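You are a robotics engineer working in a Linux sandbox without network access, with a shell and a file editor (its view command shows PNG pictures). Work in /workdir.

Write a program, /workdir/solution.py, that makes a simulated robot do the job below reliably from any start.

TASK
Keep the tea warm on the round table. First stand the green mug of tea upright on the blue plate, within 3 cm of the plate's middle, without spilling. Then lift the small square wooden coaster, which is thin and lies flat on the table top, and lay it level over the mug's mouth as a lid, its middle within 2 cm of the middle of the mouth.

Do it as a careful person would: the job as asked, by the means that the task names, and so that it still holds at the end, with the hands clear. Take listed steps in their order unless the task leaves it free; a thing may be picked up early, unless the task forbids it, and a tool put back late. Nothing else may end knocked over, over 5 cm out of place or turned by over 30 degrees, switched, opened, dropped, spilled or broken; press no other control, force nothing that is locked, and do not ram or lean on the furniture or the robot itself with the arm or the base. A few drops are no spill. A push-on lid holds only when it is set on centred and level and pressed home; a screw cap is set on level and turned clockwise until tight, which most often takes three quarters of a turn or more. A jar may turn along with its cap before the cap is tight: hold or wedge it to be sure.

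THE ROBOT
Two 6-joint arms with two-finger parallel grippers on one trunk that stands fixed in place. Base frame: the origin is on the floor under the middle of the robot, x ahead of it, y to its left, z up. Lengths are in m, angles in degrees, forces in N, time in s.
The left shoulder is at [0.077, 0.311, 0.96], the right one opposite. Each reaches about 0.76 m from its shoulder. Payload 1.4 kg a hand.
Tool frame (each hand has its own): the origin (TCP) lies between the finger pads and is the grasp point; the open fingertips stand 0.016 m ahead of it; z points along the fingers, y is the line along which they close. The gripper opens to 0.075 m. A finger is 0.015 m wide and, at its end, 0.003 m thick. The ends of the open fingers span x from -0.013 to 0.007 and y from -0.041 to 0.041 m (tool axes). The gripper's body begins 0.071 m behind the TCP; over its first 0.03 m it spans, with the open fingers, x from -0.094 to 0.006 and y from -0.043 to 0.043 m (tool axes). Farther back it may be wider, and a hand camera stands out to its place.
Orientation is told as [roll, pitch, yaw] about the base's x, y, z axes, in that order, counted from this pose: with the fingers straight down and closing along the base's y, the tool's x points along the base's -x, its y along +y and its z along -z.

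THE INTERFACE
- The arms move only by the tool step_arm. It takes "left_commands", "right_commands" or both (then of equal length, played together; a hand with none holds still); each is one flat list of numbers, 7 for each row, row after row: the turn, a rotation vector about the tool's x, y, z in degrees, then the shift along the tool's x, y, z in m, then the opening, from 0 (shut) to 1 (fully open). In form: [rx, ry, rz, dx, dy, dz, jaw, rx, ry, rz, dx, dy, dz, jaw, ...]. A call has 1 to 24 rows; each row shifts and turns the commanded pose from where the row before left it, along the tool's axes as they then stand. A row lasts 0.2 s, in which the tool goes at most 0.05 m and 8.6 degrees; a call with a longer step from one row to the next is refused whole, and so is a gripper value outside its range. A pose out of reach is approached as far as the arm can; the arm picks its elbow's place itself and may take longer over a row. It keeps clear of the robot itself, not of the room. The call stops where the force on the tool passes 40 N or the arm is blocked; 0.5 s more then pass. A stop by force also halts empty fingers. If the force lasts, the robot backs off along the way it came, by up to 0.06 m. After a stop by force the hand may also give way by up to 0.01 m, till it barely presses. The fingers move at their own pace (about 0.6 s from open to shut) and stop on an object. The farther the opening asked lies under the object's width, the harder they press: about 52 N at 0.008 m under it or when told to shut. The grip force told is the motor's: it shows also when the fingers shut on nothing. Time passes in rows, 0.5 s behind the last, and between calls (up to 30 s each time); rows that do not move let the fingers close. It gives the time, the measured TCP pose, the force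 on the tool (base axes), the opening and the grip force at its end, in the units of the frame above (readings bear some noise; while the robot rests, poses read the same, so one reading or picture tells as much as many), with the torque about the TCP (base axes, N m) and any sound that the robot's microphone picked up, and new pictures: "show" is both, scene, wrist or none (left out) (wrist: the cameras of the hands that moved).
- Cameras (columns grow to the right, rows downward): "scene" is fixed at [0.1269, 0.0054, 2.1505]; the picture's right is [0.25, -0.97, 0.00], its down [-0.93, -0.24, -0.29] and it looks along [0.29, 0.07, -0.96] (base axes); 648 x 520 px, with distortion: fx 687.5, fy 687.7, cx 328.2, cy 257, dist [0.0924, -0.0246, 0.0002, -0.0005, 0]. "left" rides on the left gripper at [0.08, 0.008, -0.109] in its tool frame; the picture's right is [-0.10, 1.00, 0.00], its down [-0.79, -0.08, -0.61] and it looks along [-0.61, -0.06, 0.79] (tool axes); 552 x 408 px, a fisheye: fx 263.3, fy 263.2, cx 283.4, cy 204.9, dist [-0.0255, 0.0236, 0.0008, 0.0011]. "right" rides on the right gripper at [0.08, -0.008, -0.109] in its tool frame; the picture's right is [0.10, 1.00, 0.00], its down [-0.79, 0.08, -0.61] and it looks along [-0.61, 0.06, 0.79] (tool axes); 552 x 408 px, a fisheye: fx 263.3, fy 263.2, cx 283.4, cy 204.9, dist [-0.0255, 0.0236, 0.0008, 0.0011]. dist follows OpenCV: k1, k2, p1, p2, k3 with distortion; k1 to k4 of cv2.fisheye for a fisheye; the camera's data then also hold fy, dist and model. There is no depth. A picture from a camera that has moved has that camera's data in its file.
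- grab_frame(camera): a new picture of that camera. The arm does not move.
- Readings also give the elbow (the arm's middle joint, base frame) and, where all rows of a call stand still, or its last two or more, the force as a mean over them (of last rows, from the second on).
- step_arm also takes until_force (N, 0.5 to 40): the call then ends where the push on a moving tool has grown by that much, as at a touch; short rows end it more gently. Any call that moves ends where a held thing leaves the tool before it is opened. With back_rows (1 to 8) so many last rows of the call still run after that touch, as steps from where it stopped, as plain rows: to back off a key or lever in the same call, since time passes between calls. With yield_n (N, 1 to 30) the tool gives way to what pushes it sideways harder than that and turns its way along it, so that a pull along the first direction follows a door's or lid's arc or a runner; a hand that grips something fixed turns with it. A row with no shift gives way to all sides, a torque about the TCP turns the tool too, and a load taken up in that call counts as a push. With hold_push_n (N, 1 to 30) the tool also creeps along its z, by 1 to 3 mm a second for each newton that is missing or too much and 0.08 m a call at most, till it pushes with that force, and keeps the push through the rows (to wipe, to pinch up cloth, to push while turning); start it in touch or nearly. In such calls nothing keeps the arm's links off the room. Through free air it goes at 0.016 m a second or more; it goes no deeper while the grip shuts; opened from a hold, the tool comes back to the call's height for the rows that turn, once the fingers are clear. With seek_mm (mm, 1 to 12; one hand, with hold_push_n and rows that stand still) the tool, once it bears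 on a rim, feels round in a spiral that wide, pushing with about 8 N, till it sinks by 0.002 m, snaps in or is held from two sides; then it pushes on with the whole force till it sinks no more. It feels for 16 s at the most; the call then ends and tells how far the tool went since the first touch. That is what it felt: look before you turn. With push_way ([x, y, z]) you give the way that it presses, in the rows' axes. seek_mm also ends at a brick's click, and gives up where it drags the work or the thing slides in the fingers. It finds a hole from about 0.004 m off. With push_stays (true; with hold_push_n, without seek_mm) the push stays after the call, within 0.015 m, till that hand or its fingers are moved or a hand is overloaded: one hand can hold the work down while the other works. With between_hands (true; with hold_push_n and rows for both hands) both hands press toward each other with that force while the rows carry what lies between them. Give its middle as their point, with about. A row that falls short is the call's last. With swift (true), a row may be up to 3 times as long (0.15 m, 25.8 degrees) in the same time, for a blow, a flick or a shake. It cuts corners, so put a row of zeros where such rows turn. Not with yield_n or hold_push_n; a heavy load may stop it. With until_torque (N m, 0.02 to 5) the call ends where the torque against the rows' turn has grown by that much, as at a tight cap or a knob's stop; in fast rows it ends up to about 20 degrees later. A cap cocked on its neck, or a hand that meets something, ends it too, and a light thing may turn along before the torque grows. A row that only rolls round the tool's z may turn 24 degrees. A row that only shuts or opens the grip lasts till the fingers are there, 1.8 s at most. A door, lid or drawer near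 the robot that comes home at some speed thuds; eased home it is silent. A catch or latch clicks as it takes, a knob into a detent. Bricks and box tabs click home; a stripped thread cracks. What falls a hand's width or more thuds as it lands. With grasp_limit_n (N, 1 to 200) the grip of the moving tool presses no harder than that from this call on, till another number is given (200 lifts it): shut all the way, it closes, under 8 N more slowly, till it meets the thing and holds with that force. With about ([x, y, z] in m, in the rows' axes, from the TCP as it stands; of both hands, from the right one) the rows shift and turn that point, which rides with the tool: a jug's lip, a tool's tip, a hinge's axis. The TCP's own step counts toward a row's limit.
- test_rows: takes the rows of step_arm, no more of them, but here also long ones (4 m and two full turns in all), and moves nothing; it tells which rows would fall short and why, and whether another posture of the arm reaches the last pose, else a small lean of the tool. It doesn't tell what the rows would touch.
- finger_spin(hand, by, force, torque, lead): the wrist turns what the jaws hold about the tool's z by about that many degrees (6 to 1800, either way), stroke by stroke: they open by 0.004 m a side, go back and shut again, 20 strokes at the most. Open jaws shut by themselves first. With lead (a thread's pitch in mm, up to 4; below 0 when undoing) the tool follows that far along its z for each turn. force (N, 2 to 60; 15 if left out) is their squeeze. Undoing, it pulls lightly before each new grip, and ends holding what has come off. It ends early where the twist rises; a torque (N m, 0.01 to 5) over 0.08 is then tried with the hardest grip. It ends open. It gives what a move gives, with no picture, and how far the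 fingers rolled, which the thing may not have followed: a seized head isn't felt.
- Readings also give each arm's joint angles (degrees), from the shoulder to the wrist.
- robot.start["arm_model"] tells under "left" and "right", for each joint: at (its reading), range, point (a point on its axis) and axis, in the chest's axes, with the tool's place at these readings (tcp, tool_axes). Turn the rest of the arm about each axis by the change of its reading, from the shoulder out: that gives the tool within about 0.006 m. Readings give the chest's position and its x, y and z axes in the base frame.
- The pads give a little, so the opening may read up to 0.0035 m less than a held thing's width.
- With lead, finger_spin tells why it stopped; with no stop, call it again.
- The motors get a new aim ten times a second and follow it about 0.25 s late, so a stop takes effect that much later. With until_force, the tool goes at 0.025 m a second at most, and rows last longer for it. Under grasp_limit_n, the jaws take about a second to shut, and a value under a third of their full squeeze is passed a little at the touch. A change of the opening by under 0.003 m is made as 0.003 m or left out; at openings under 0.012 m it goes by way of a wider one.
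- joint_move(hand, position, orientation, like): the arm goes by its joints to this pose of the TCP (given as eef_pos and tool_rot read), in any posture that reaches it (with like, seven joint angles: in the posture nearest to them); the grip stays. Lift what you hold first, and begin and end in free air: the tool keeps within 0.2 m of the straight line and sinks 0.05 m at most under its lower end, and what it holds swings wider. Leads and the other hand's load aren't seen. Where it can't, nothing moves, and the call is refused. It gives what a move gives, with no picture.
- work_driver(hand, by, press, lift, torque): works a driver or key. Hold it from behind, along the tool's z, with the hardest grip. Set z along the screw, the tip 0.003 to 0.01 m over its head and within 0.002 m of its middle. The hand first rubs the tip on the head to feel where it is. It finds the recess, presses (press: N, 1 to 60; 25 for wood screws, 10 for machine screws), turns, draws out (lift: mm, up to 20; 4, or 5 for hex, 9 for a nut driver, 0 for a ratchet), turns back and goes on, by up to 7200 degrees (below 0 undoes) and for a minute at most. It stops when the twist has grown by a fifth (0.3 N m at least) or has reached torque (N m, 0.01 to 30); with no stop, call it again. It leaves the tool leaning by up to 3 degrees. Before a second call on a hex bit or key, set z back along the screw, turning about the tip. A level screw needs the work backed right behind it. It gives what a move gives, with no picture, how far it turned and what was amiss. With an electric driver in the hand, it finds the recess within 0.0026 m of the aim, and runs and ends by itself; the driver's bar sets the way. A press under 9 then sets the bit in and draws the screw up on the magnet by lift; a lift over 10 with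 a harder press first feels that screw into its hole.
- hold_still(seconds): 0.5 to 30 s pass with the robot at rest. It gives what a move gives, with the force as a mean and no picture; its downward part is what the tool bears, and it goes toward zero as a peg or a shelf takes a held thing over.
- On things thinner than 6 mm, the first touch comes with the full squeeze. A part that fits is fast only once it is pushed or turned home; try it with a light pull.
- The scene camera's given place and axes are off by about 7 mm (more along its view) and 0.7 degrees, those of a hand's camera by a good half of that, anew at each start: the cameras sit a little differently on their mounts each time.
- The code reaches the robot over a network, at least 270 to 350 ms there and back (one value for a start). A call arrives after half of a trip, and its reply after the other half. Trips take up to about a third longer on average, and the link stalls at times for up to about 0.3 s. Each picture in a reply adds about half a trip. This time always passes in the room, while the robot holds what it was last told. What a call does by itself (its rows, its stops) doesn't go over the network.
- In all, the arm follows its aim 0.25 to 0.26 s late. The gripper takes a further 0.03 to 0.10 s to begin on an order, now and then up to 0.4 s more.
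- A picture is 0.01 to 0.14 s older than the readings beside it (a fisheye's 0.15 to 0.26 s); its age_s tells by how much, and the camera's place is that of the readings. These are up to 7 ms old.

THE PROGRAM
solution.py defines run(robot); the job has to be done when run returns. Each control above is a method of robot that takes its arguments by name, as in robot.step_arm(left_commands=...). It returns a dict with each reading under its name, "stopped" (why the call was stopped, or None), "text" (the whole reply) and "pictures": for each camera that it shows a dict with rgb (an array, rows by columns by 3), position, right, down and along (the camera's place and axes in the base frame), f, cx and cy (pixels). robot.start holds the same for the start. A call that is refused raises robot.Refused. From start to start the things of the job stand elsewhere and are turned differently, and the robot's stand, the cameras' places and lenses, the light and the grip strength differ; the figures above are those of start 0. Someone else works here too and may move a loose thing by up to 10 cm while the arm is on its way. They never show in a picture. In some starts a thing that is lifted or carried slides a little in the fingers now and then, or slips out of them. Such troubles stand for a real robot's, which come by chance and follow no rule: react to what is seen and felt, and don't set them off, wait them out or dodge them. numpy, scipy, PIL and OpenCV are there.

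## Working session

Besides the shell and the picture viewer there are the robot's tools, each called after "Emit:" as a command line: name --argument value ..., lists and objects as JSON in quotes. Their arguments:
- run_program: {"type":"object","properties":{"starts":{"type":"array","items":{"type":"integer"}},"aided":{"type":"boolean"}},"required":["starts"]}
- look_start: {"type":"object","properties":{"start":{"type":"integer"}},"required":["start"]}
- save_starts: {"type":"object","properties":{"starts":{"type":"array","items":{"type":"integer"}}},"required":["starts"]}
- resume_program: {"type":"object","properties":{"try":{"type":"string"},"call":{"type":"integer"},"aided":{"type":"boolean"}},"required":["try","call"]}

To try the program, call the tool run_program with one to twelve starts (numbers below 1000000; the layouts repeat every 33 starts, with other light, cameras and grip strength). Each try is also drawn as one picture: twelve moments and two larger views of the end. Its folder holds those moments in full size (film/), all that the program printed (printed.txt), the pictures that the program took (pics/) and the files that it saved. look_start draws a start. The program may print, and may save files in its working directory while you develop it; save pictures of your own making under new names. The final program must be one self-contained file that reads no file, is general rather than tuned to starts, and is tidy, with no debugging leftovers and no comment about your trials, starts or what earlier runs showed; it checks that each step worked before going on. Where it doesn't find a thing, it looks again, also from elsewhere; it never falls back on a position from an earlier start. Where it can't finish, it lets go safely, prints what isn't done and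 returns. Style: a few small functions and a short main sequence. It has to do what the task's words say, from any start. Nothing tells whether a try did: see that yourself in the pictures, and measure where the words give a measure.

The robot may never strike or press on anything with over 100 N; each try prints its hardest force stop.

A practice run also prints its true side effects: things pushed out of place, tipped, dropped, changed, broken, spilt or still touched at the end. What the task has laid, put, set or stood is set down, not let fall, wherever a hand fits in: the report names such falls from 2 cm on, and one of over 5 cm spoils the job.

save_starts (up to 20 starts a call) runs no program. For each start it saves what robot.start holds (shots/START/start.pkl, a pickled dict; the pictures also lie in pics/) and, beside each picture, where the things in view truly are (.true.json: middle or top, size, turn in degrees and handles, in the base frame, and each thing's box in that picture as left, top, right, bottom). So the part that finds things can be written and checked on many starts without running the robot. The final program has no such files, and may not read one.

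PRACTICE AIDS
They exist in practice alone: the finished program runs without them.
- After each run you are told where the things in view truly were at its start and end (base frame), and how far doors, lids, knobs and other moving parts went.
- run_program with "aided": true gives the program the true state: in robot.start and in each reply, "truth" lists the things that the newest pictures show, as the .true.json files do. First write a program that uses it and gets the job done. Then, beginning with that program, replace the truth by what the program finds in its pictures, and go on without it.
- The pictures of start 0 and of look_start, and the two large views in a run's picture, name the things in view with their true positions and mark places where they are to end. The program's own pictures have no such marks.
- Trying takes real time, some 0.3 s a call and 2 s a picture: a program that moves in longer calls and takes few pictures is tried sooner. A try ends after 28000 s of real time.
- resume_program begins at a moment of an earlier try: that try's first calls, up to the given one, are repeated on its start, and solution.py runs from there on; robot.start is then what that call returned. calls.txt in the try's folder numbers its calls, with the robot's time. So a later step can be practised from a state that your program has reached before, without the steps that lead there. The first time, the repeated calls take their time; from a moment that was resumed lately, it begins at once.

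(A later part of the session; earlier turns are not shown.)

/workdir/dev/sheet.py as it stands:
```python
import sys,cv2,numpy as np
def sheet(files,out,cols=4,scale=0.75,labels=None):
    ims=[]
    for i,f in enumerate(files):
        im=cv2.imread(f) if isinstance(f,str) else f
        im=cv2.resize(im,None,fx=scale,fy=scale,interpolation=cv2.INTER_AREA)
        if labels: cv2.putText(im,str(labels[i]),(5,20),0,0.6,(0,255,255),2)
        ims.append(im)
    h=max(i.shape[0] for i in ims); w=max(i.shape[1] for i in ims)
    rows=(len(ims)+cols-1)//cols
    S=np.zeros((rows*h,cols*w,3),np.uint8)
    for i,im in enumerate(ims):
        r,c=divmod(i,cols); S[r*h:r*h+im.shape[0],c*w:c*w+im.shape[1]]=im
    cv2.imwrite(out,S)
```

```bash
cd /workdir && cat src/f_steps.py; cat dev/hooks.py
```

```text
# ---------------------------------------------------------------- the steps

LOOKOUTS = ((0.33, 0.43, 1.03, 20, 58), (0.38, 0.37, 1.08, 35, 55), (0.30, 0.47, 0.99, 35, 55))
PRESS = 5.0


def station(hand, x, y, z, heading, dip):
    """A pose on the hand's own side, the fingers turned inward and down by so many degrees."""
    return Pose(vector(x, y * hand.outward, z), attitude(-heading * hand.outward * DEG, dip * DEG))


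def aback(pose, up=Z):
    """The way to withdraw from a pose: half upward, half back along the fingers."""
    return up - pose.R[:, 2]


def travel(scene, hand, goal):
    """Swing to a pose, as high over the things as they call for."""
    middles, radii, _ = hull(hand.opening)
    if hand.held:
        corners = hand.grip.place(body(hand.held)[0])
        middles, radii = np.vstack([middles, corners]), np.r_[radii, np.zeros(len(corners))]
    ends = Pose(np.array([hand.pose.p, goal.p, goal.p]), np.array([hand.pose.R, goal.R, goal.R]))
    for height in np.arange(TABLE_TOP, TABLE_TOP + 0.26, 0.02):
        stops = ends + np.outer(np.maximum(height - ends.p[:, 2], 0) * [1, 1, 0], Z)
        path = hand.forward(np.linspace(*hand.wanted(stops[:2]), 30)) + hand.error.p
        if (scene.room(path.each().place(middles)) - radii).min() > 0.03:
            break
    hand.trim, hand.load = np.zeros(6), hand.weight
    hand.drive(stops, 0.04, learn=False)


def calibrate(scene, hand):
    """Find how the camera sits on the hand, from the open fingers seen against the table."""
    travel(scene, hand, station(hand, 0.46, 0.22, 1.0, 15, 76))
    view = hand.picture()
    view.pose = hand.mount
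    doubts = {'fingers': doubt(), 'camera': doubt(0.004, 0.004, 0.25, 0.25)}
    poses, support = fit(view, {'fingers': Pose(np.zeros(3))}, doubts, NEAR)
    if shows(support['fingers']):
        hand.mount = poses['camera']


def steer(scene, hand, goal, anchor, tolerance, pace=0.02):
    """Bring the hand, or the thing it holds, to a pose; with an anchor thing, look after each move."""
    def miss():
        rest = goal.inverse() @ (hand.pose @ hand.grip if hand.held else hand.pose)
        return max(np.linalg.norm(rest.p), 0.1 * np.linalg.norm(rotvec(rest.R)))

    for _ in range(5):
        if miss() < tolerance:
            return
        hand.move(goal @ hand.grip.inverse() if hand.held else goal, pace)
        if anchor:
            scene.look(hand, anchor)
    if miss() > 2 * tolerance:
        raise Setback(f'the {hand.side} hand stays {miss() * 1000:.0f} mm off its goal')


def pinch(hand, name, grip, thickest):
    """Shut the fingers, make sure that the thing is between them, and take its weight."""
    hand.open(0)
    if not 0.001 < hand.gap < thickest:
        raise Setback(f'the fingers have missed the {name}')
    hand.relax()
    hand.held, hand.grip, hand.taken_at = name, grip, hand.reading
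    hand.bear(hand.weight)


def lower(hand, drop):
    """Go down gently until the held thing rests."""
    hand.move(hand.pose + -Z * (drop + (0 if hand.load else 0.004)), 0.006, learn=False)
    if hand.load:
        hand.bear(0.0)
    hand.way_out = 0.035 * aback(hand.pose) if hand.held == 'mug' else -0.06 * hand.pose.R[:, 2]


def let_go(hand):
    way_out, hand.way_out, hand.held = hand.way_out, None, None
    hand.relax()
    if hand.gap > 0.001:
        hand.open(GRIP_OPENING)
    hand.move(hand.goal + way_out, 0.015, learn=False)


def set_down(scene, hand, height, anchor):
    """Lower the held thing till it is seen to rest at this height, and let go."""
    for _ in range(3):
        lower(hand, scene[hand.held].p[2] - height)
        scene.look(hand, anchor)
        if scene[hand.held].p[2] - height < 0.005:
            break
    let_go(hand)


def put_back(scene):
    """Return the held thing to where it was taken."""
    hand = scene.carrier
    place = hand.true(hand.taken_at)
    travel(scene, hand, place + Z * 0.05)
    hand.move(place + Z * 0.012, 0.01)
    lower(hand, hand.pose.p[2] - place.p[2])
    let_go(hand)


def take_mug(scene):
    """Go over the mug, plan again with what the hand sees from there, and pinch the mug's wall."""
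    hand, grasp = plan_mug(scene, scene.hands)
    hand.opening = GRIP_OPENING
    travel(scene, hand, grasp + 0.06 * aback(grasp))
    if span(scene['mug'].p - scene['plate'].p) < PLATE_RADIUS + 2 * MUG_RADIUS:
        scene.find_lean(hand)
    scene.look(hand, 'mug')
    hand, grasp = plan_mug(scene, [hand])
    way_up = aback(grasp, scene['mug'].R[:, 2])
    travel(scene, hand, grasp + 0.045 * way_up)
    scene.look(hand, 'mug')
    hand.way_out = 0.035 * way_up
    steer(scene, hand, grasp + 0.028 * way_up, 'mug', 0.007)
    steer(scene, hand, grasp, 'mug', 0.004)
    pinch(hand, 'mug', grasp.inverse() @ scene['mug'], 0.02)
    return hand


def move_mug(scene):
    """Carry the mug, with halts to check the grip. If it slides in the fingers, set it down to be taken anew."""
    hand = scene.carrier or take_mug(scene)
    goal, firm = plan_mug_place(scene, hand), hand.gap
    way = plan_carry(scene, hand.pose @ hand.grip, goal)
    over_table, first = span(way.p - scene['plate'].p) >= BESIDE_PLATE, 0
    for halt in sorted({0, *np.flatnonzero(over_table), len(way.p) - 1}):
        hand.drive(way[first:halt + 1] @ hand.grip.inverse(), 0.02)
        scene.look(hand, 'plate')
        if halt > 0 and over_table[halt] and hand.gap < firm - 0.0015:
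            return set_down(scene, hand, TABLE_TOP, 'plate')
        steer(scene, hand, way[halt], 'plate', 0.006)
        first = halt + 1
    set_down(scene, hand, goal.p[2], 'plate')


def draw(scene, hand, goal):
    """Draw the pressed coaster to the goal in ever shorter strokes; the fingertip must stay over the table."""
    for _ in range(12):
        tip, rest = hand.pose.place(FINGER_END), goal - scene['coaster'].p
        if span(rest) < 0.012 and abs(scene.inset(scene['coaster'].p) - scene.inset(goal)) < 0.003:
            return
        stroke = rest * min(0.8, 0.06 / span(rest))
        if abs(scene['coaster'].inverse().place(tip)).max() > COASTER_HALF or scene.inset(tip + stroke) < 0.01:
            raise Setback("the coaster doesn't follow the finger")
        hand.move(hand.goal + stroke, 0.012, learn=False)
        scene.things['coaster'] += (hand.pose.place(FINGER_END) - tip) * [1, 1, 0]
        scene.look(hand, 'table', loose='coaster')


def slide_coaster(scene):
    """Press on the coaster with a fingertip and draw it toward the table's edge, and part way over it."""
    edge = plan_edge(scene)
    hand, touch, goal = plan_press(scene, scene.hands, edge)
    hand.opening = 0
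    travel(scene, hand, touch + 0.055 * aback(touch))
    scene.look(hand, 'coaster')
    hand, touch, goal = plan_press(scene, [hand], edge)
    hand.way_out = 0.035 * aback(touch)
    steer(scene, hand, touch + 0.014 * aback(touch), 'coaster', 0.006)
    hand.move(touch, 0.01, learn=False)
    hand.bear(-PRESS)
    draw(scene, hand, goal)
    let_go(hand)


def take_coaster(scene):
    hand, grasp, grip = plan_pinch(scene)
    back = -0.04 * grasp.R[:, 2]
    hand.opening = GRIP_OPENING
    travel(scene, hand, grasp + back + Z * 0.1)
    scene.look(hand, 'coaster')
    hand.way_out = back
    steer(scene, hand, grasp + back + Z * 0.05, 'coaster', 0.006)
    steer(scene, hand, grasp + back + Z * 0.002, None, 0.005)
    steer(scene, hand, grasp + Z * 0.002, None, 0.003, 0.01)
    pinch(hand, 'coaster', grip, 0.012)
    hand.move(hand.goal + Z * 0.035, 0.01)
    hand.move(hand.goal + (Z * 0.015 - back * [1, 1, 0]), 0.015)
    scene.look(hand, 'table')
    return hand


def lay_lid(scene):
    hand = scene.carrier or take_coaster(scene)
    poses, comfort = lid_poses(scene, hand, hand.grip)
    rest = poses[peak(comfort)]
    travel(scene, hand, rest + Z * 0.05)
    scene.look(hand, 'mug')
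    goal = rest @ hand.grip
    steer(scene, hand, goal + Z * 0.03, 'mug', 0.008)
    steer(scene, hand, goal + Z * CLEARANCE, 'mug', 0.004)
    set_down(scene, hand, goal.p[2], 'mug')


def withdraw(scene, lookout):
    """Clear the view: empty hands go off the table, a full one back over where it took its thing."""
    for hand in scene.hands:
        if hand.way_out is not None and not hand.held:
            let_go(hand)
        goal = hand.true(hand.taken_at) + Z * 0.05 if hand.held else station(hand, *lookout)
        if np.linalg.norm(goal.p - hand.goal.p) > 0.001:
            travel(scene, hand, goal)


def next_step(scene):
    """What is to be done next, or None when the job is done."""
    if not scene.plated:
        if scene.lidded:
            raise Setback('the mug has its lid on but stands off the middle of the plate')
        return put_back if scene.held == 'coaster' else move_mug
    if scene.lidded and span(scene['coaster'].p - scene['mug'].p) < 0.017:
        return None
    if scene.held or plan_pinch(scene):
        return lay_lid
    if scene.lidded:
        raise Setback("the lid lies off the middle and can't be taken again")
    return slide_coaster


def give_up(scene):
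    if scene.held:
        with suppress(Setback, scene.robot.Refused):
            put_back(scene)
    with suppress(Setback, scene.robot.Refused):
        withdraw(scene, LOOKOUTS[0])
    print('Not done:', 'the lid on the mug.' if scene.plated else 'the mug on the plate, and the lid on the mug.')


def run(robot):
    scene, setbacks = Scene(robot), 0
    for hand in scene.hands:
        with suppress(Setback, robot.Refused):
            calibrate(scene, hand)
    for _ in range(24):
        try:
            withdraw(scene, LOOKOUTS[setbacks // 2 % len(LOOKOUTS)])
            scene.survey()
            step = next_step(scene)
            if step is None:
                print('Done: the mug stands on the plate with the coaster on it as a lid.')
                return
            step(scene)
        except (Setback, robot.Refused) as trouble:
            setbacks += 1
            print('Setback:', trouble)
    give_up(scene)


# ================= development hooks
import pickle, time, traceback
np.set_printoptions(precision=1, suppress=True, linewidth=200)
LOG, COUNT, MOVES = [], {}, []
import builtins
_dev = open('dev.txt', 'w')
def print(*a, **k):
    builtins.print(*a, file=_dev, flush=True)
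    if str(a[0]).startswith(('Setback', 'Not done')): builtins.print(*a)


class Proxy:
    def __init__(s, robot):
        s.r, s.n, s.start, s.Refused, s.last = robot, 0, robot.start, robot.Refused, robot.start
        s.truth = {t['name']: t for t in robot.start.get('truth', [])}

    def __getattr__(s, name):
        def call(**kw):
            s.n += 1
            r = getattr(s.r, name)(**kw)
            if 'time' in r: s.last = r
            for l in r.get('text', '').split('\n'):
                if 'out of reach' in l: print('      !!', s.n, l[:400])
            s.truth.update({t['name']: t for t in r.get('truth', [])})
            for cam, p in (r.get('pictures') or {}).items():
                p['file'] = '%03d_%s' % (s.n, cam); p['k'] = COUNT[cam] = COUNT.get(cam, 0) + 1
            return r
        return call


def P(p): return (np.array(p.p), np.array(p.R))
def mm(v): return np.round(np.array(v) * 1000).astype(int)


_fit = fit
def fit(view, poses, doubts, reaches, pivot=None):
    out, sup = _fit(view, poses, doubts, reaches, pivot)
    LOG.append(dict(lens={k: v for k, v in view.lens.items() if k != 'rgb'}, cam=P(view.pose), clear=np.packbits(view.clear > 0.5),
                    poses={n: P(p) for n, p in poses.items()}, doubts=doubts, reaches=reaches, pivot=pivot,
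                    out={n: P(p) for n, p in out.items()}, sup=sup, ctx=dict(CTX)))
    return out, sup


CTX = {}
_look = Scene.look
def look(s, hand, anchor, loose=None):
    n = len(LOG); before = hand.error
    CTX.update(side=hand.side, anchor=anchor, held=hand.held, gap=hand.gap, mount=P(hand.mount))
    try:
        return _look(s, hand, anchor, loose)
    finally:
        fs = LOG[n:]
        if fs:
            fs[0]['reading'] = P(hand.reading); fs[0]['truth'] = dict(s.robot.truth)
        miss = hand.pose.p - hand.goal.p
        print('   look', fs and fs[0]['lens']['file'], anchor, 'err', mm(hand.error.p), rotvec(hand.error.R) / DEG, 'chg', mm(hand.error.p - before.p), 'miss', mm(miss), rotvec(hand.pose.R @ hand.goal.R.T) / DEG,
              '|'.join(' '.join('%s%d/%d' % (k[0], *v) for k, v in f['sup'].items()) for f in fs),
              ('held %s tilt %s grip %s' % (mm(s[hand.held].p), s[hand.held].R[:2, 2] / DEG, mm(hand.grip.p)) if hand.held else ''),
              ('inset %.1f' % (1000 * s.inset(s[loose].p)) if loose else ''))
        CTX.clear()
Scene.look = look

_play = Hand.play
def play(s, aims=(), pace=0.03, rest=0, show='none'):
    a0, m0 = s.aim, s.joints(s.reading)[0]
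    try:
        _play(s, aims, pace, rest, show)
    finally:
        MOVES.append(dict(n=s.robot.n, side=s.side, a0=a0, m0=m0, a1=s.aim, m1=s.joints(s.reading)[0], load=s.load, brace=s.bracing(s.aim), pace=pace, aims=np.array(aims), held=s.held, who=traceback.extract_stack()[-3].name))
        if show == 'none':
            r = s.reply; st = [f.name for f in traceback.extract_stack()[:-1]]
            print('%3d t%.0f' % (s.robot.n, r['time']), s.side[0], '/'.join(st[st.index('_run') + 1 if '_run' in st else -3:][-3:]), mm(s.pose.p), 'miss', mm(s.pose.p - s.goal.p), 'F', r[s.side + '_wrist_force'], 'gap %.4f' % s.gap, 'trim', s.trim / DEG, r['stopped'] or '', 'q', s.joints(s.reading)[0] / DEG,
                  *[l for l in r['text'].split('\n') if ':' not in l or not l.startswith(('time', 'left', 'right', 'chest'))])
Hand.play = play

_survey = Scene.survey
def survey(s):
    n = len(LOG)
    try:
        _survey(s)
    finally:
        print('SURVEY', {k: (mm(v.p).tolist(), round(float(bearing(v.R[:, 0]) / DEG))) for k, v in s.things.items()}, 'inset', 'coaster' in s.things and mm(s.inset(s['coaster'].p)),
              ' '.join('%s%d/%d' % (k[0], *v) for f in LOG[n:] for k, v in f['sup'].items()))
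        if s.robot.truth: print('TRUTH', {k: (t.get('centre', t.get('top')), t.get('yaw'), t.get('tilt')) for k, t in s.robot.truth.items() if k in ('green mug', 'waffle plate', 'wooden coaster')})
Scene.survey = survey

_calibrate = calibrate
def calibrate(scene, hand):
    m = hand.mount
    _calibrate(scene, hand)
    print('   CAL', hand.side, mm(hand.mount.p - m.p), rotvec(hand.mount.R @ m.R.T) / DEG, LOG[-1]['sup'])

_next_step = next_step
def next_step(scene):
    return None if MUG_ONLY and scene.plated else _next_step(scene)
MUG_ONLY = False

_find_lean = Scene.find_lean
def find_lean(s, hand):
    r = _find_lean(s, hand)
    print('NOTE lean', mm(s['mug'].p), s['mug'].R[:2, 2] / DEG, ' '.join('%d/%d' % f['sup']['mug'] for f in LOG[-4:]), 'true tilt', s.robot.truth.get('green mug', {}).get('tilt'))
    return r
Scene.find_lean = find_lean

_draw = draw
def draw(scene, hand, goal):
    print('NOTE press dip %.0f' % (-np.arcsin(hand.pose.R[2, 2]) / DEG))
    _draw(scene, hand, goal)

_pinch = pinch
def pinch(hand, name, grip, thickest):
    _pinch(hand, name, grip, thickest)
    if name == 'mug': print('NOTE dip %.0f gap %.4f' % (-np.arcsin(hand.pose.R[2, 2]) / DEG, hand.gap))

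SCENE = []
_init = Scene.__init__
def init(s, robot):
    _init(s, robot); SCENE.append(s)
Scene.__init__ = init
DROP = {}
_drive = Hand.drive
def drive(s, goals, pace, learn=True):
    k = int(round(s.robot.start['left_eef_pos'][0] * 1e4))
    if s.held == 'mug' and k in DROP:
        plate = SCENE[0]['plate'].p; end = (goals[-1] @ s.grip).p; now = (s.pose @ s.grip).p
        if span(end - plate) < 0.01 and span(now - plate) > 0.13:
            r = DROP.pop(k); part = 1 - r / span(now - plate)
            _drive(s, (s.pose + (end - now) * [1, 1, 0] * part)[None], pace)
            print('NOTE drop at', r)
            s.held = None; s.open(0.016); s.load = 0.0; s.relax(); s.opening = 0.04
            raise Setback('test drop')
    _drive(s, goals, pace, learn)
Hand.drive = drive

_run = run
def run(robot):
    t0 = time.process_time()
    try:
        _run(Proxy(robot))
    finally:
        print('cpu %.0f s' % (time.process_time() - t0))
        pickle.dump(MOVES, open('moves.pkl', 'wb'))
        pickle.dump(LOG, open('log.pkl', 'wb'))
```

```bash
cd /workdir && ls runs | tail -12; grep -n "" runs/024_start31/dev.txt | cut -c1-260 | sed -n 45,135p
```

```text
023_start27
023_start3
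023_start30
023_start32
024_start17
024_start19
024_start23
024_start25
024_start29
024_start30
024_start31
024_start9
45:   look 041_right mug err [  2 -10 -13] [-2.2  1.9 -0.6] chg [1 1 0] miss [  0 -12 -10] [-2.1  1.9 -0.5] t99/116 p56/56 m78/112 c0/0|t99/116 p56/56 m77/112 c0/0  
46: 42 t78 r travel/drive/drive [522  73 940] miss [ 1 -3  4] F [-2.7, -3.3, -1.0] gap 0.0400 trim [0. 0. 0. 0. 0. 0.]  q [ 39.5  36.8 -12.7 100.7   1.1  -0.3]
47:   look 043_right mug err [  4 -12 -13] [-2.2  1.9 -0.9] chg [ 2 -2 -1] miss [ 3 -5  3] [ 0.2 -0.4 -0.3] t102/119 p47/45 m78/110 c0/0|t102/119 p47/45 m78/110 c0/0  
48: 44 t81 r move/drive/drive [532  83 910] miss [ 1 -2  1] F [-2.8, -2.4, 0.5] gap 0.0400 trim [0. 0. 0. 0. 0. 0.]  q [ 39.9  41.7 -14.2  97.5   1.   -0.1]
49:   look 045_right mug err [  4 -13 -13] [-2.2  2.  -0.8] chg [ 0 -1  0] miss [ 0 -2  2] [ 0.2 -0.1  0.1] t93/113 p42/43 m74/116 c0/0|t94/113 p42/43 m75/116 c0/0  
50: 46 t84 r move/drive/drive [548  98 865] miss [-1 -1  1] F [-6.6, -5.5, 0.3] gap 0.0400 trim [ 0.1  0.1 -0.1  0.1 -0.   0. ]  q [ 40.1  50.4 -19.   93.9   0.8  -0.1]
51:   look 047_right mug err [  4 -14 -14] [-2.1  1.8 -0.2] chg [ 0 -1 -1] miss [ 0 -2  0] [ 0.1 -0.1  0.5] t70/72 p39/39 m61/77 c0/0|t70/72 p39/39 m61/77 c0/0  
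52: 48 t88 r pinch/pinch/open [550  98 865] miss [1 0 2] F [-1.8, -1.4, 0.5] gap 0.0070 trim [ 0.1  0.2 -0.2 -0.  -0.   0. ]  q [ 40.1  50.5 -19.1  93.    0.9  -0.2]
53: 49 t89 r pinch/pinch/relax [550  98 866] miss [0 0 1] F [6.9, 4.9, 0.5] gap 0.0070 trim [0. 0. 0. 0. 0. 0.]  q [ 40.1  50.4 -19.1  93.1   0.9  -0.2]
54: 50 t91 r move/drive/drive [551  98 868] miss [1 0 3] F [4.9, 3.7, -2.7] gap 0.0070 trim [0. 0. 0. 0. 0. 0.]  q [ 40.1  50.3 -19.1  92.8   0.5  -0.3]
55:NOTE dip 37 gap 0.0070
56: 51 t92 r move_mug/drive/drive [551  97 882] miss [-2 -2 -4] F [-1.2, -1.6, -6.7] gap 0.0070 trim [0. 0. 0. 0. 0. 0.]  q [ 39.9  50.2 -23.4  99.1   1.   -0.1]
57:   look 052_right plate err [  0 -15 -15] [-2.4  2.6 -0.3] chg [-3 -1 -1] miss [-5 -2 -5] [-0.6  1.2  0. ] t73/75 p40/41 c0/0|t73/75 p41/41 c0/0|m57/69|m57/69 held [566  69 797] tilt [ 1.2 -0.5] grip [ 67 -33  50] 
58: 53 t95 r move/drive/drive [553 100 888] miss [-1  0  2] F [-5.9, -5.4, -4.1] gap 0.0070 trim [ 0.   0.  -0.3  0.  -0.  -0. ]  q [ 40.   51.1 -26.5 100.7   0.5  -0.6]
59:   look 054_right plate err [  1 -15 -14] [-2.2  2.5 -0.1] chg [0 0 1] miss [-1  0  3] [0.4 0.4 0.2] t73/78 p39/38 c0/0|t74/78 p39/38 c0/0|m61/76|m61/76 held [572  71 806] tilt [1.  0.1] grip [ 68 -33  49] 
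60: 55 t97 r move_mug/drive/drive [570  83 898] miss [1 0 3] F [-1.9, -1.0, -6.7] gap 0.0070 trim [ 0.   0.1 -0.3 -0.1 -0.2 -0.1]  q [ 37.7  51.  -27.7 101.2   1.4  -1.4]
61:   look 056_right plate err [ -1 -13 -15] [-2.2  2.7 -0.1] chg [-1  2 -1] miss [-1  2  2] [ 0.3  0.3 -0.1] t86/96 p27/27 c0/0|t86/96 p27/27 c0/0|m58/69|m57/68 held [590  58 812] tilt [ 0.1 -0.7] grip [ 68 -33  51] 
62: 57 t102 r move_mug/drive/drive [671 -28 881] miss [-1 -1 -2] F [-3.1, -1.4, -3.8] gap 0.0058 trim [ 0.   0.1  0.  -0.4 -0.2 -0.2]  q [ 23.3  62.6 -46.4 109.5   9.   -7.6]
63:   look 058_right plate err [ -3 -11 -14] [-1.3  3.  -0.2] chg [-2  2  1] miss [-2  1 -1] [ 0.4  0.6 -0.1] t108/118 p43/43 c0/0|t107/117 p43/44 c0/0|m39/70|m39/70 held [693 -52 799] tilt [ 0.7 -1.6] grip [ 62 -34  55] 
64: 59 t105 r move/drive/drive [677 -22 880] miss [ 7  4 11] F [-8.3, -3.1, -2.3] gap 0.0058 trim [ 0.   0.1  0.1 -0.6 -0.1 -0.1]  q [ 23.3  62.8 -44.4 104.7   8.9  -7.6]
65: 60 t107 r move/drive/drive [675 -23 877] miss [6 3 9] F [-2.9, -1.1, 0.9] gap 0.0058 trim [ 0.   0.1  0.1 -0.6 -0.1 -0.1]  q [ 23.2  63.  -44.8 105.4   9.4  -7.8]
66:   look 061_right plate err [ -1 -11 -11] [-1.2  2.7 -0.3] chg [1 0 3] miss [ 7  3 12] [ 1.  -2.2  0.1] t100/113 p42/42 c0/0|t101/113 p42/42 c0/0|m39/69|m38/69 held [704 -47 799] tilt [-2.  -2.7] grip [ 61 -34  55] 
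67: 62 t110 r move/drive/drive [682 -20 880] miss [ 6  3 16] F [6.4, 2.8, 5.2] gap 0.0058 trim [ 0.   0.1  0.1 -0.6 -0.1 -0.1]  q [ 23.3  63.1 -43.1 101.2   9.3  -7.9]
68:   look 063_right plate err [ -1 -12 -12] [-1.2  2.6 -0.4] chg [0 0 0] miss [ 6  3 16] [ 0.9 -2.5  0.1] t96/108 p42/42 c0/0|t96/108 p42/42 c0/0|m49/77|m49/77 held [717 -41 798] tilt [-6.6 -5.5] grip [ 60 -35  59] 
69: 64 t113 r move/drive/drive [686 -18 879] miss [ 4  2 16] F [0.5, 0.0, 4.6] gap 0.0058 trim [ 0.   0.1  0.1 -0.6 -0.1 -0.1]  q [ 23.3  63.2 -42.1  98.6   9.4  -8. ]
70:   look 065_right plate err [ -1 -12 -12] [-1.2  2.6 -0.3] chg [0 0 0] miss [ 4  2 16] [ 0.5 -1.6  0.1] t89/105 p42/42 c0/0|t89/105 p42/42 c0/0|m58/76|m58/76 held [726 -36 797] tilt [-10.9  -7.5] grip [ 58 -35  63] 
71: 66 t116 r set_down/let_go/relax [686 -18 881] miss [0 0 2] F [3.7, 1.3, 0.6] gap 0.0058 trim [0. 0. 0. 0. 0. 0.]  q [ 23.4  63.  -42.1  98.7   9.2  -8. ]
72: 67 t118 r set_down/let_go/open [687 -18 882] miss [0 1 2] F [0.0, -0.3, 0.5] gap 0.0397 trim [0. 0. 0. 0. 0. 0.]  q [ 23.4  63.  -42.1  98.4   9.4  -8. ]
73: 68 t120 r move/drive/drive [662 -33 936] miss [0 2 3] F [10.1, 4.1, 0.6] gap 0.0397 trim [0. 0. 0. 0. 0. 0.]  q [ 23.   50.9 -31.4  99.7   9.5  -8.1]
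74: 69 t125 r travel/drive/drive [ 331 -431 1033] miss [ 1 -1  3] F [0.3, -0.7, 0.1] gap 0.0397 trim [0. 0. 0. 0. 0. 0.]  q [-32.7  -8.6  10.2 155.2  27.1 -47.5]
75:SURVEY {'table': ([1061, -33, 780], 0), 'plate': ([690, -56, 780], 0), 'mug': ([719, -35, 786], -84), 'coaster': ([663, -256, 780], 59)} inset 133 m33/34 p77/83 m33/34 c38/49
76:TRUTH {'green mug': ([0.723, -0.041, 0.834], -87.0, 5), 'waffle plate': ([0.691, -0.048, 0.786], 165.0, None), 'wooden coaster': ([0.663, -0.248, 0.783], 59.0, 0)}
77: 71 t130 r travel/drive/drive [659 -25 970] miss [1 1 7] F [8.5, 3.9, 2.6] gap 0.0397 trim [0. 0. 0. 0. 0. 0.]  q [ 25.3  46.9 -28.8  96.5   1.   -0.7]
78:   look 072_right table err [  1 -11 -17] [-1.2  2.2  0.4] chg [ 1  1 -5] miss [3 2 1] [ 0.1 -0.9  1. ] t116/135 p9/10 m49/93 c0/0|t105/135 p10/10 m49/93 c0/0  
79:NOTE lean [727 -27 787] [-6.2 -4.6] 79/99 78/97 30/89 22/43 true tilt 5
80:   look 073_right mug err [  1 -11 -17] [-1.4  2.1  0.7] chg [1 0 0] miss [3 2 1] [-0.  -1.   1.3] t114/134 p9/10 m78/99 c0/0|t112/134 p10/9 m78/98 c0/0  
81: 74 t135 r travel/drive/drive [663 -25 947] miss [0 3 9] F [-1.1, -0.6, -0.3] gap 0.0397 trim [0. 0. 0. 0. 0. 0.]  q [ 24.   48.2 -27.3  93.9   6.1  -2. ]
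82:   look 075_right mug err [  2  -9 -17] [-1.3  2.1  1. ] chg [0 2 0] miss [1 4 9] [ 0.6 -0.9  0.3] t115/130 p17/17 m76/103 c0/0|t116/130 p17/17 m75/103 c0/0  
83: 76 t138 r move/drive/drive [676 -17 913] miss [-1  1  1] F [-9.2, -3.8, -0.7] gap 0.0397 trim [0. 0. 0. 0. 0. 0.]  q [ 24.1  54.3 -31.6  93.1   6.   -2. ]
84:   look 077_right mug err [  3 -10 -15] [-1.4  2.4  0.9] chg [ 2 -1  2] miss [1 0 4] [0.  0.2 0.1] t105/117 p30/34 m71/114 c0/0|t106/117 p30/34 m68/114 c0/0  
85: 78 t141 r move/drive/drive [702  -5 873] miss [ 0 -2  2] F [-8.4, -3.1, 1.2] gap 0.0397 trim [-0.   0.1 -0.1  0.  -0.  -0. ]  q [ 24.4  65.4 -42.4  92.2   5.6  -1.9]
86:   look 079_right mug err [  5 -11 -17] [-0.9  3.   0.4] chg [ 1 -1 -2] miss [ 2 -3  0] [ 0.7  0.1 -0.4] t69/91 p23/41 m57/76 c0/0|t69/92 p23/40 m58/76 c0/0  
87: 80 t145 r pinch/pinch/open [703  -4 872] miss [ 1 -1  1] F [-8.4, -3.8, 0.3] gap 0.0082 trim [ 0.   0.4 -0.6  0.5 -0.1  0. ]  q [ 24.4  65.8 -43.7  93.4   5.8  -1.8]
88: 81 t146 r pinch/pinch/relax [703  -5 873] miss [0 0 1] F [0.7, 1.2, 0.6] gap 0.0082 trim [0. 0. 0. 0. 0. 0.]  q [ 24.4  65.8 -43.9  93.6   5.8  -1.8]
89: 82 t148 r move/drive/drive [705  -4 876] miss [2 0 4] F [9.7, 3.9, -2.8] gap 0.0082 trim [0. 0. 0. 0. 0. 0.]  q [ 24.4  65.6 -43.6  92.7   5.7  -1.8]
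90:NOTE dip 28 gap 0.0082
91: 83 t149 r move_mug/drive/drive [698  -3 905] miss [-16  -7   9] F [-8.1, -4.7, -2.1] gap 0.0082 trim [0. 0. 0. 0. 0. 0.]  q [ 25.1  73.1 -69.9 117.8   4.3  -3.5]
92:   look 084_right plate err [ -7 -16 -16] [-1.3  2.7 -0.2] chg [-12  -4   1] miss [-32 -13   2] [-0.1 -0.5 -0.4] t113/119 p31/31 c0/0|t115/119 p32/32 c0/0|m59/69|m59/69 held [698 -43 814] tilt [-0.7  0.3] grip [ 70 -36  47] 
93: 85 t152 r move/drive/drive [679 -10 883] miss [-35 -16 -13] F [-3.2, -2.0, -0.4] gap 0.0082 trim [ 0.   1.6 -2.5  1.8 -0.1 -0. ]  q [ 25.   74.4 -69.8 119.7   4.9  -3.5]
94:   look 086_right plate err [ -9 -15 -16] [-1.3  2.8 -0. ] chg [-2  1  0] miss [-37 -15 -12] [-0.6  1.  -0. ] t111/116 p36/36 c0/0|t111/116 p36/36 c0/0|m58/69|m58/69 held [692 -43 800] tilt [1.2 0.7] grip [ 70 -36  47] 
95: 87 t155 r move/drive/drive [677  -9 872] miss [-38 -15 -24] F [-10.4, -4.5, -2.9] gap 0.0082 trim [-0.   2.8 -3.   2.7  0.  -0. ]  q [ 24.9  74.9 -68.8 118.9   5.5  -3.4]
96:   look 088_right plate err [ -9 -14 -15] [-1.3  3.  -0.1] chg [0 1 1] miss [-37 -15 -22] [-0.6  2.1  0.1] t102/112 p39/39 c0/0|t101/112 p39/39 c0/0|m59/70|m59/70 held [691 -43 789] tilt [2.  0.6] grip [ 69 -36  47] 
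97: 89 t158 r move/drive/drive [681  -9 874] miss [-33 -14 -22] F [9.0, 4.0, -2.5] gap 0.0080 trim [-0.1  3.  -3.   3.  -0.2 -0. ]  q [ 24.8  75.3 -69.1 117.7   5.2  -3.4]
98:   look 090_right plate err [ -9 -13 -16] [-1.3  2.9  0. ] chg [ 0  0 -1] miss [-33 -14 -23] [-0.3  0.9  0.1] t101/109 p38/38 c0/0|t101/109 p38/38 c0/0|m59/69|m58/69 held [696 -41 788] tilt [0.8 0.3] grip [ 69 -37  47] 
99: 91 t160 r move/drive/drive [680  -9 874] miss [-34 -15 -21] F [-8.8, -2.7, -4.1] gap 0.0080 trim [-0.1  3.  -3.   3.  -0.1 -0.1]  q [ 24.7  73.9 -66.4 116.5   5.5  -3.4]
100:   look 092_right plate err [ -8 -13 -15] [-1.3  2.9 -0.1] chg [1 1 1] miss [-34 -15 -23] [-0.4  1.4  0.1] t102/111 p38/38 c0/0|t102/111 p38/38 c0/0|m58/70|m59/70 held [695 -42 789] tilt [1.3 0.4] grip [ 69 -37  47] 
101: 93 t163 r move/drive/drive [681 -10 873] miss [-34 -15 -22] F [-4.0, -1.3, -4.1] gap 0.0080 trim [-0.1  3.  -3.   3.  -0.3 -0.1]  q [ 24.7  75.3 -69.3 118.8   5.   -3.4]
102:   look 094_right plate err [ -9 -13 -15] [-1.2  2.9  0. ] chg [-1  0  0] miss [-35 -16 -23] [-0.6  1.4 -0.1] t104/111 p39/39 c0/0|t104/111 p39/39 c0/0|m57/70|m57/70 held [694 -44 789] tilt [1.2 0.6] grip [ 69 -37  48] 
103:Setback: the right hand stays 47 mm off its goal
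104: 95 t166 r travel/drive/drive [687  -5 909] miss [ -3   2 -15] F [16.9, 7.2, -4.0] gap 0.0080 trim [0. 0. 0. 0. 0. 0.]  q [ 24.6  66.  -53.7 105.    5.9  -1.8]
105:SURVEY {'table': ([1061, -33, 780], 0), 'plate': ([690, -56, 780], 0), 'mug': ([694, -44, 789], -84), 'coaster': ([658, -391, 780], 41)} inset 50 p58/87 c19/46
106:TRUTH {'green mug': ([0.719, -0.038, 0.875], -90.0, 7), 'waffle plate': ([0.691, -0.048, 0.786], 165.0, None), 'wooden coaster': ([0.663, -0.248, 0.783], 59.0, 0)}
107: 98 t170 r move_mug/drive/drive [675 -10 871] miss [-1 -2 -1] F [-4.4, -2.3, 0.3] gap 0.0073 trim [0. 0. 0. 0. 0. 0.]  q [ 25.   73.9 -66.7 118.5   4.7  -2.4] stops so far: 1
108:Setback: stopped in row 3 (right hand): the arm was blocked; the commanded pose is now the measured one
109: 99 t172 l travel/drive/drive [ 381  372 1081] miss [1 2 1] F [-2.9, -1.8, -3.4] gap 0.0397 trim [0. 0. 0. 0. 0. 0.]  q [ 22.    2.3  -9.9 165.9 -29.   54.8] stops so far: 1
110:100 t174 r travel/drive/drive [684  -6 893] miss [ -5   1 -31] F [18.8, 9.1, -5.1] gap 0.0073 trim [0. 0. 0. 0. 0. 0.]  q [ 24.6  67.2 -53.6 105.5   5.8  -1.8] stops so far: 1
111:SURVEY {'table': ([1061, -33, 780], 0), 'plate': ([691, -56, 780], 0), 'mug': ([694, -44, 789], -84), 'coaster': ([655, -387, 780], 41)} inset 50 p53/87 c19/46
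112:TRUTH {'green mug': ([0.723, -0.035, 0.873], -88.0, 9), 'waffle plate': ([0.691, -0.048, 0.786], 165.0, None), 'wooden coaster': ([0.663, -0.248, 0.783], 59.0, 0)}
113:102 t176 r move_mug/drive/drive [684  -4 903] miss [-5 -2 13] F [-4.0, -3.2, -3.1] gap 0.0073 trim [0. 0. 0. 0. 0. 0.]  q [ 25.3  72.7 -68.2 116.4   4.2  -2.7] stops so far: 1
114:   look 103_right plate err [ -8 -16 -16] [-1.4  2.9 -0.2] chg [ 1 -2 -1] miss [-8 -7 -2] [-0.   0.  -0.2] t109/117 p35/34 c0/0|t109/117 p34/34 c0/0|m64/70|m64/70 held [699 -39 802] tilt [-1.6 -1.2] grip [ 68 -36  50] 
115:104 t179 r move/drive/drive [672 -10 874] miss [-16  -9 -16] F [11.0, 5.4, -4.3] gap 0.0073 trim [-0.   1.9 -3.   2.3  0.1 -0.1]  q [ 25.4  74.3 -68.7 120.7   4.4  -3. ] stops so far: 1
116:   look 105_right plate err [ -7 -16 -16] [-1.3  2.9 -0.4] chg [1 0 0] miss [-16  -9 -16] [-0.2  1.  -0.1] t108/115 p41/41 c0/0|t108/115 p41/41 c0/0|m69/78|m64/70 held [687 -43 789] tilt [2.  0.5] grip [ 68 -36  49] 
117:106 t182 r move/drive/drive [674  -9 873] miss [-14  -7 -16] F [-1.9, -1.6, -2.1] gap 0.0073 trim [ 0.   3.  -3.   3.  -0.  -0.1]  q [ 25.5  75.7 -71.2 121.5   4.2  -3.3] stops so far: 1
118:   look 107_right plate err [ -8 -17 -15] [-1.4  2.8 -0.4] chg [-1  0  1] miss [-15  -8 -16] [-0.8  1.5  0. ] t111/114 p41/41 c0/0|t111/114 p41/41 c0/0|m63/69|m65/70 held [689 -42 789] tilt [0.3 0.3] grip [ 68 -36  51] 
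119:108 t184 r move/drive/drive [672 -10 874] miss [-17  -9 -16] F [7.9, 3.8, -4.0] gap 0.0073 trim [ 0.1  3.  -3.   3.  -0.1 -0.1]  q [ 25.5  75.3 -70.7 121.8   4.1  -3.3] stops so far: 1
120:   look 109_right plate err [ -8 -16 -15] [-1.4  2.8 -0.3] chg [0 0 0] miss [-17  -8 -16] [-0.4  0.7 -0. ] t107/115 p40/41 c0/0|t108/115 p40/41 c0/0|m64/70|m64/70 held [687 -43 789] tilt [0.7 0.6] grip [ 68 -36  51] 
121:110 t187 r move/drive/drive [671 -10 874] miss [-18  -8 -16] F [0.4, 0.2, -2.6] gap 0.0073 trim [ 0.1  3.  -3.   3.  -0.  -0.1]  q [ 25.5  76.1 -72.5 123.3   4.4  -3.2] stops so far: 1
122:   look 111_right plate err [ -9 -17 -15] [-1.4  2.8 -0.4] chg [-1  0  0] miss [-19  -9 -16] [-0.6  1.2  0.1] t107/115 p40/40 c0/0|t108/116 p40/40 c0/0|m64/70|m64/70 held [684 -43 789] tilt [1.1 0.6] grip [ 68 -36  51] 
123:112 t190 r move/drive/drive [670 -10 874] miss [-19  -9 -16] F [0.9, 0.3, -2.6] gap 0.0073 trim [ 0.1  3.  -3.   3.  -0.1 -0. ]  q [ 25.6  76.1 -72.6 123.4   4.3  -3.3] stops so far: 1
124:   look 113_right plate err [ -8 -17 -15] [-1.3  2.8 -0.4] chg [0 0 0] miss [-19  -9 -16] [-0.6  1.1  0.1] t108/116 p40/40 c0/0|t108/116 p40/40 c0/0|m65/70|m64/70 held [684 -43 789] tilt [1.1 0.6] grip [ 68 -36  51] 
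125:Setback: the right hand stays 28 mm off its goal
126:114 t193 r travel/drive/drive [685 -10 899] miss [ -5   1 -25] F [16.5, 8.4, -4.5] gap 0.0073 trim [0. 0. 0. 0. 0. 0.]  q [ 24.6  66.7 -53.9 106.    5.8  -1.8] stops so far: 1
127:SURVEY {'table': ([1061, -33, 780], 0), 'plate': ([691, -56, 780], 0), 'mug': ([684, -43, 789], -84), 'coaster': ([656, -389, 780], 41)} inset 50 p55/87 c19/46
128:TRUTH {'green mug': ([0.722, -0.036, 0.872], -88.0, 9), 'waffle plate': ([0.691, -0.048, 0.786], 165.0, None), 'wooden coaster': ([0.663, -0.248, 0.783], 59.0, 0)}
129:116 t196 r move_mug/drive/drive [674 -11 885] miss [-18  -8  -5] F [-9.0, -4.7, -3.6] gap 0.0072 trim [0. 0. 0. 0. 0. 0.]  q [ 25.3  73.5 -68.9 120.4   4.1  -3. ] stops so far: 1
130:   look 117_right plate err [ -7 -16 -16] [-1.3  2.8 -0.3] chg [ 1  1 -1] miss [-19  -8  -9] [-0.1  0.3 -0.1] t114/119 p40/40 c0/0|t113/118 p40/40 c0/0|m65/70|m71/76 held [689 -44 797] tilt [0.9 0.2] grip [ 67 -36  50] 
131:118 t198 r move/drive/drive [675 -11 883] miss [-17  -8  -6] F [1.1, 0.3, -2.2] gap 0.0071 trim [-0.   1.4 -2.9  1.7  0.1 -0.1]  q [ 25.3  75.1 -72.  122.7   4.2  -3. ] stops so far: 1
132:   look 119_right plate err [ -9 -16 -16] [-1.4  2.8 -0.3] chg [-2  0  0] miss [-18  -8  -6] [-0.1  0.8 -0. ] t114/119 p40/40 c0/0|t114/119 p40/40 c0/0|m67/70|m66/70 held [689 -43 799] tilt [ 0.  -0.1] grip [ 67 -36  51] 
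133:120 t201 r move/drive/drive [667 -15 863] miss [-25 -11 -27] F [3.4, 1.2, -5.4] gap 0.0071 trim [ 0.   2.2 -3.   2.3  0.  -0.2]  q [ 25.2  78.4 -76.2 126.7   4.3  -2.9] stops so far: 1
134:   look 121_right plate err [ -9 -15 -16] [-1.3  2.9 -0.3] chg [0 0 0] miss [-19  -8 -16] [-0.1  0.8 -0. ] t105/115 p41/42 c0/0|t105/115 p41/42 c0/0|m70/76|m65/70 held [687 -44 789] tilt [1.5 0.2] grip [ 67 -36  50] 
135:122 t204 r move/drive/drive [672 -12 877] miss [-19  -9 -12] F [0.9, 0.7, -7.9] gap 0.0071 trim [ 0.   1.6 -3.   1.7 -0.  -0.2]  q [ 25.2  77.5 -76.2 125.3   4.2  -3.3] stops so far: 1
```

```bash
cd /workdir && cat dev/lib.py dev/ov.py dev/rep.py dev/sub.py; cat build.sh
```

```text
import sys,time,pickle,glob,os; sys.path.insert(0,'/workdir/dev')
from sheet import sheet
exec(''.join(open(f).read() for f in sorted(glob.glob('/workdir/src/[a-z]_*.py'))))
np.set_printoptions(precision=1,suppress=True,linewidth=220)
def mm(v): return np.round(np.array(v)*1000,1)
def rundir(n):
    a,*b=str(n).split('_'); return glob.glob('/workdir/runs/%03d_start%s'%(int(a),b[0] if b else '*'))[0]
def logs(n): return pickle.load(open(rundir(n)+'/log.pkl','rb'))
import json,functools
@functools.lru_cache(None)
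def picindex(n,cam):
    return sorted(glob.glob('%s/pics/*_%s.png'%(rundir(n),cam)))
def picfile(n,f):
    cam=f['lens']['file'].split('_')[1]
    if 'k' in f['lens']: return picindex(n,cam)[f['lens']['k']]
    names=sorted({g['lens']['file'] for g in logs(n) if g['lens']['file'].endswith(cam)})
    return picindex(n,cam)[1+names.index(f['lens']['file'])]
def mkview(n,f,mask=True):
    rgb=cv2.imread(picfile(n,f))[...,::-1]
    v=View({**f['lens'],'rgb':rgb}); v.pose=Pose(*f['cam'])
    if mask: v.clear=np.float32(np.unpackbits(f['clear'])[:v.clear.size].reshape(v.clear.shape))
    return v
def poses_of(d): return {k:Pose(*p) for k,p in d.items()}
def draw(v,poses,im=None,S=2,colour=None):
    if im is None:
        im=np.float32(v.lens['rgb'][...,::-1]); im[v.clear<0.5]=im[v.clear<0.5]*0.75+[30,0,20]
        im=cv2.resize(np.uint8(im),None,fx=S,fy=S,interpolation=cv2.INTER_CUBIC)
    keep=v.pose; v.pose=poses.get('camera',v.pose)
    for name,p in poses.items():
        if name=='camera': continue
        pts,pull,miss,w,sh=match(v,name,p,3)
        for px,m,ww,s in zip(v.pixels(pts),miss,w,sh):
            if s>0 and np.all(abs(px)<2000):
                cv2.circle(im,tuple(np.int32((px+0.5)*S-0.5)),1,colour or ((0,255,0) if ww>0.5*s and abs(m)<1.5 else (0,0,255)),-1)
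    v.pose=keep
    return im
import sys; sys.path.insert(0,'/workdir/dev')
from lib import *
n=sys.argv[1]; L=logs(n); ims=[]; labs=[]
for want in sys.argv[2:]:
    fs=[f for f in L if int(f['lens']['file'][:3])==int(want)]
    if not fs: print('no',want); continue
    groups={}
    for f in fs: groups.setdefault(tuple(f['doubts']),[]).append(f)
    im=None
    for g in groups.values():
        f=max(g,key=lambda f:sum(np.sqrt(p) for p,_ in f['sup'].values())); v=mkview(n,f)
        im=draw(v,poses_of(f['out']),im)
    ims.append(im if 'scene' in f['lens']['file'] else im[::-1,::-1].copy()); labs.append(f['lens']['file'])
sheet(ims,'/workdir/dev/a.png',int(os.environ.get('C',3)),float(os.environ.get('S',0.62)),labs)
"""summary of a batch from dev.txt"""
import sys,glob,re
for d in sorted(glob.glob('/workdir/runs/%03d_*'%int(sys.argv[1]))):
    L=open(d+'/dev.txt').read().split('\n')
    z=[]; gap=None; last=None
    for l in L:
        m=re.search(r'gap ([\d.]+)',l)
        if m: gap=float(m[1])*1000
        m=re.search(r'held \[ *(-?\d+) +(-?\d+) +(\d+)\]',l)
        if m:
            if last is None or abs(gap-last)>0.35: z.append('g%.1f'%gap); last=gap
            z.append(str(int(m[3])-780))
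        m=re.search(r'inset (-?[\d.]+)$',l)
        if m and ' table ' in l: z.append('i'+m[1].split('.')[0])
        if l.startswith('Setback'): z.append('['+l[9:]+']')
        if l.startswith('NOTE'): z.append('<'+l[5:]+'>'); last=gap
        if l.startswith('SURVEY'): z.append('|')
        if l.startswith(('Done','Not')): z.append(l[:8])
    print(d[18:],' '.join(z))
def sub(p,*pairs):
    s=open(p).read()
    for a,b in pairs:
        assert s.count(a)==1,(p,a,s.count(a))
        s=s.replace(a,b)
    open(p,'w').write(s)
#!/bin/bash
cd /workdir; cat src/[a-z]_*.py > solution.py; [ "$1" = final ] || cat dev/hooks.py >> solution.py; python3 -m py_compile solution.py && wc -l solution.py
```

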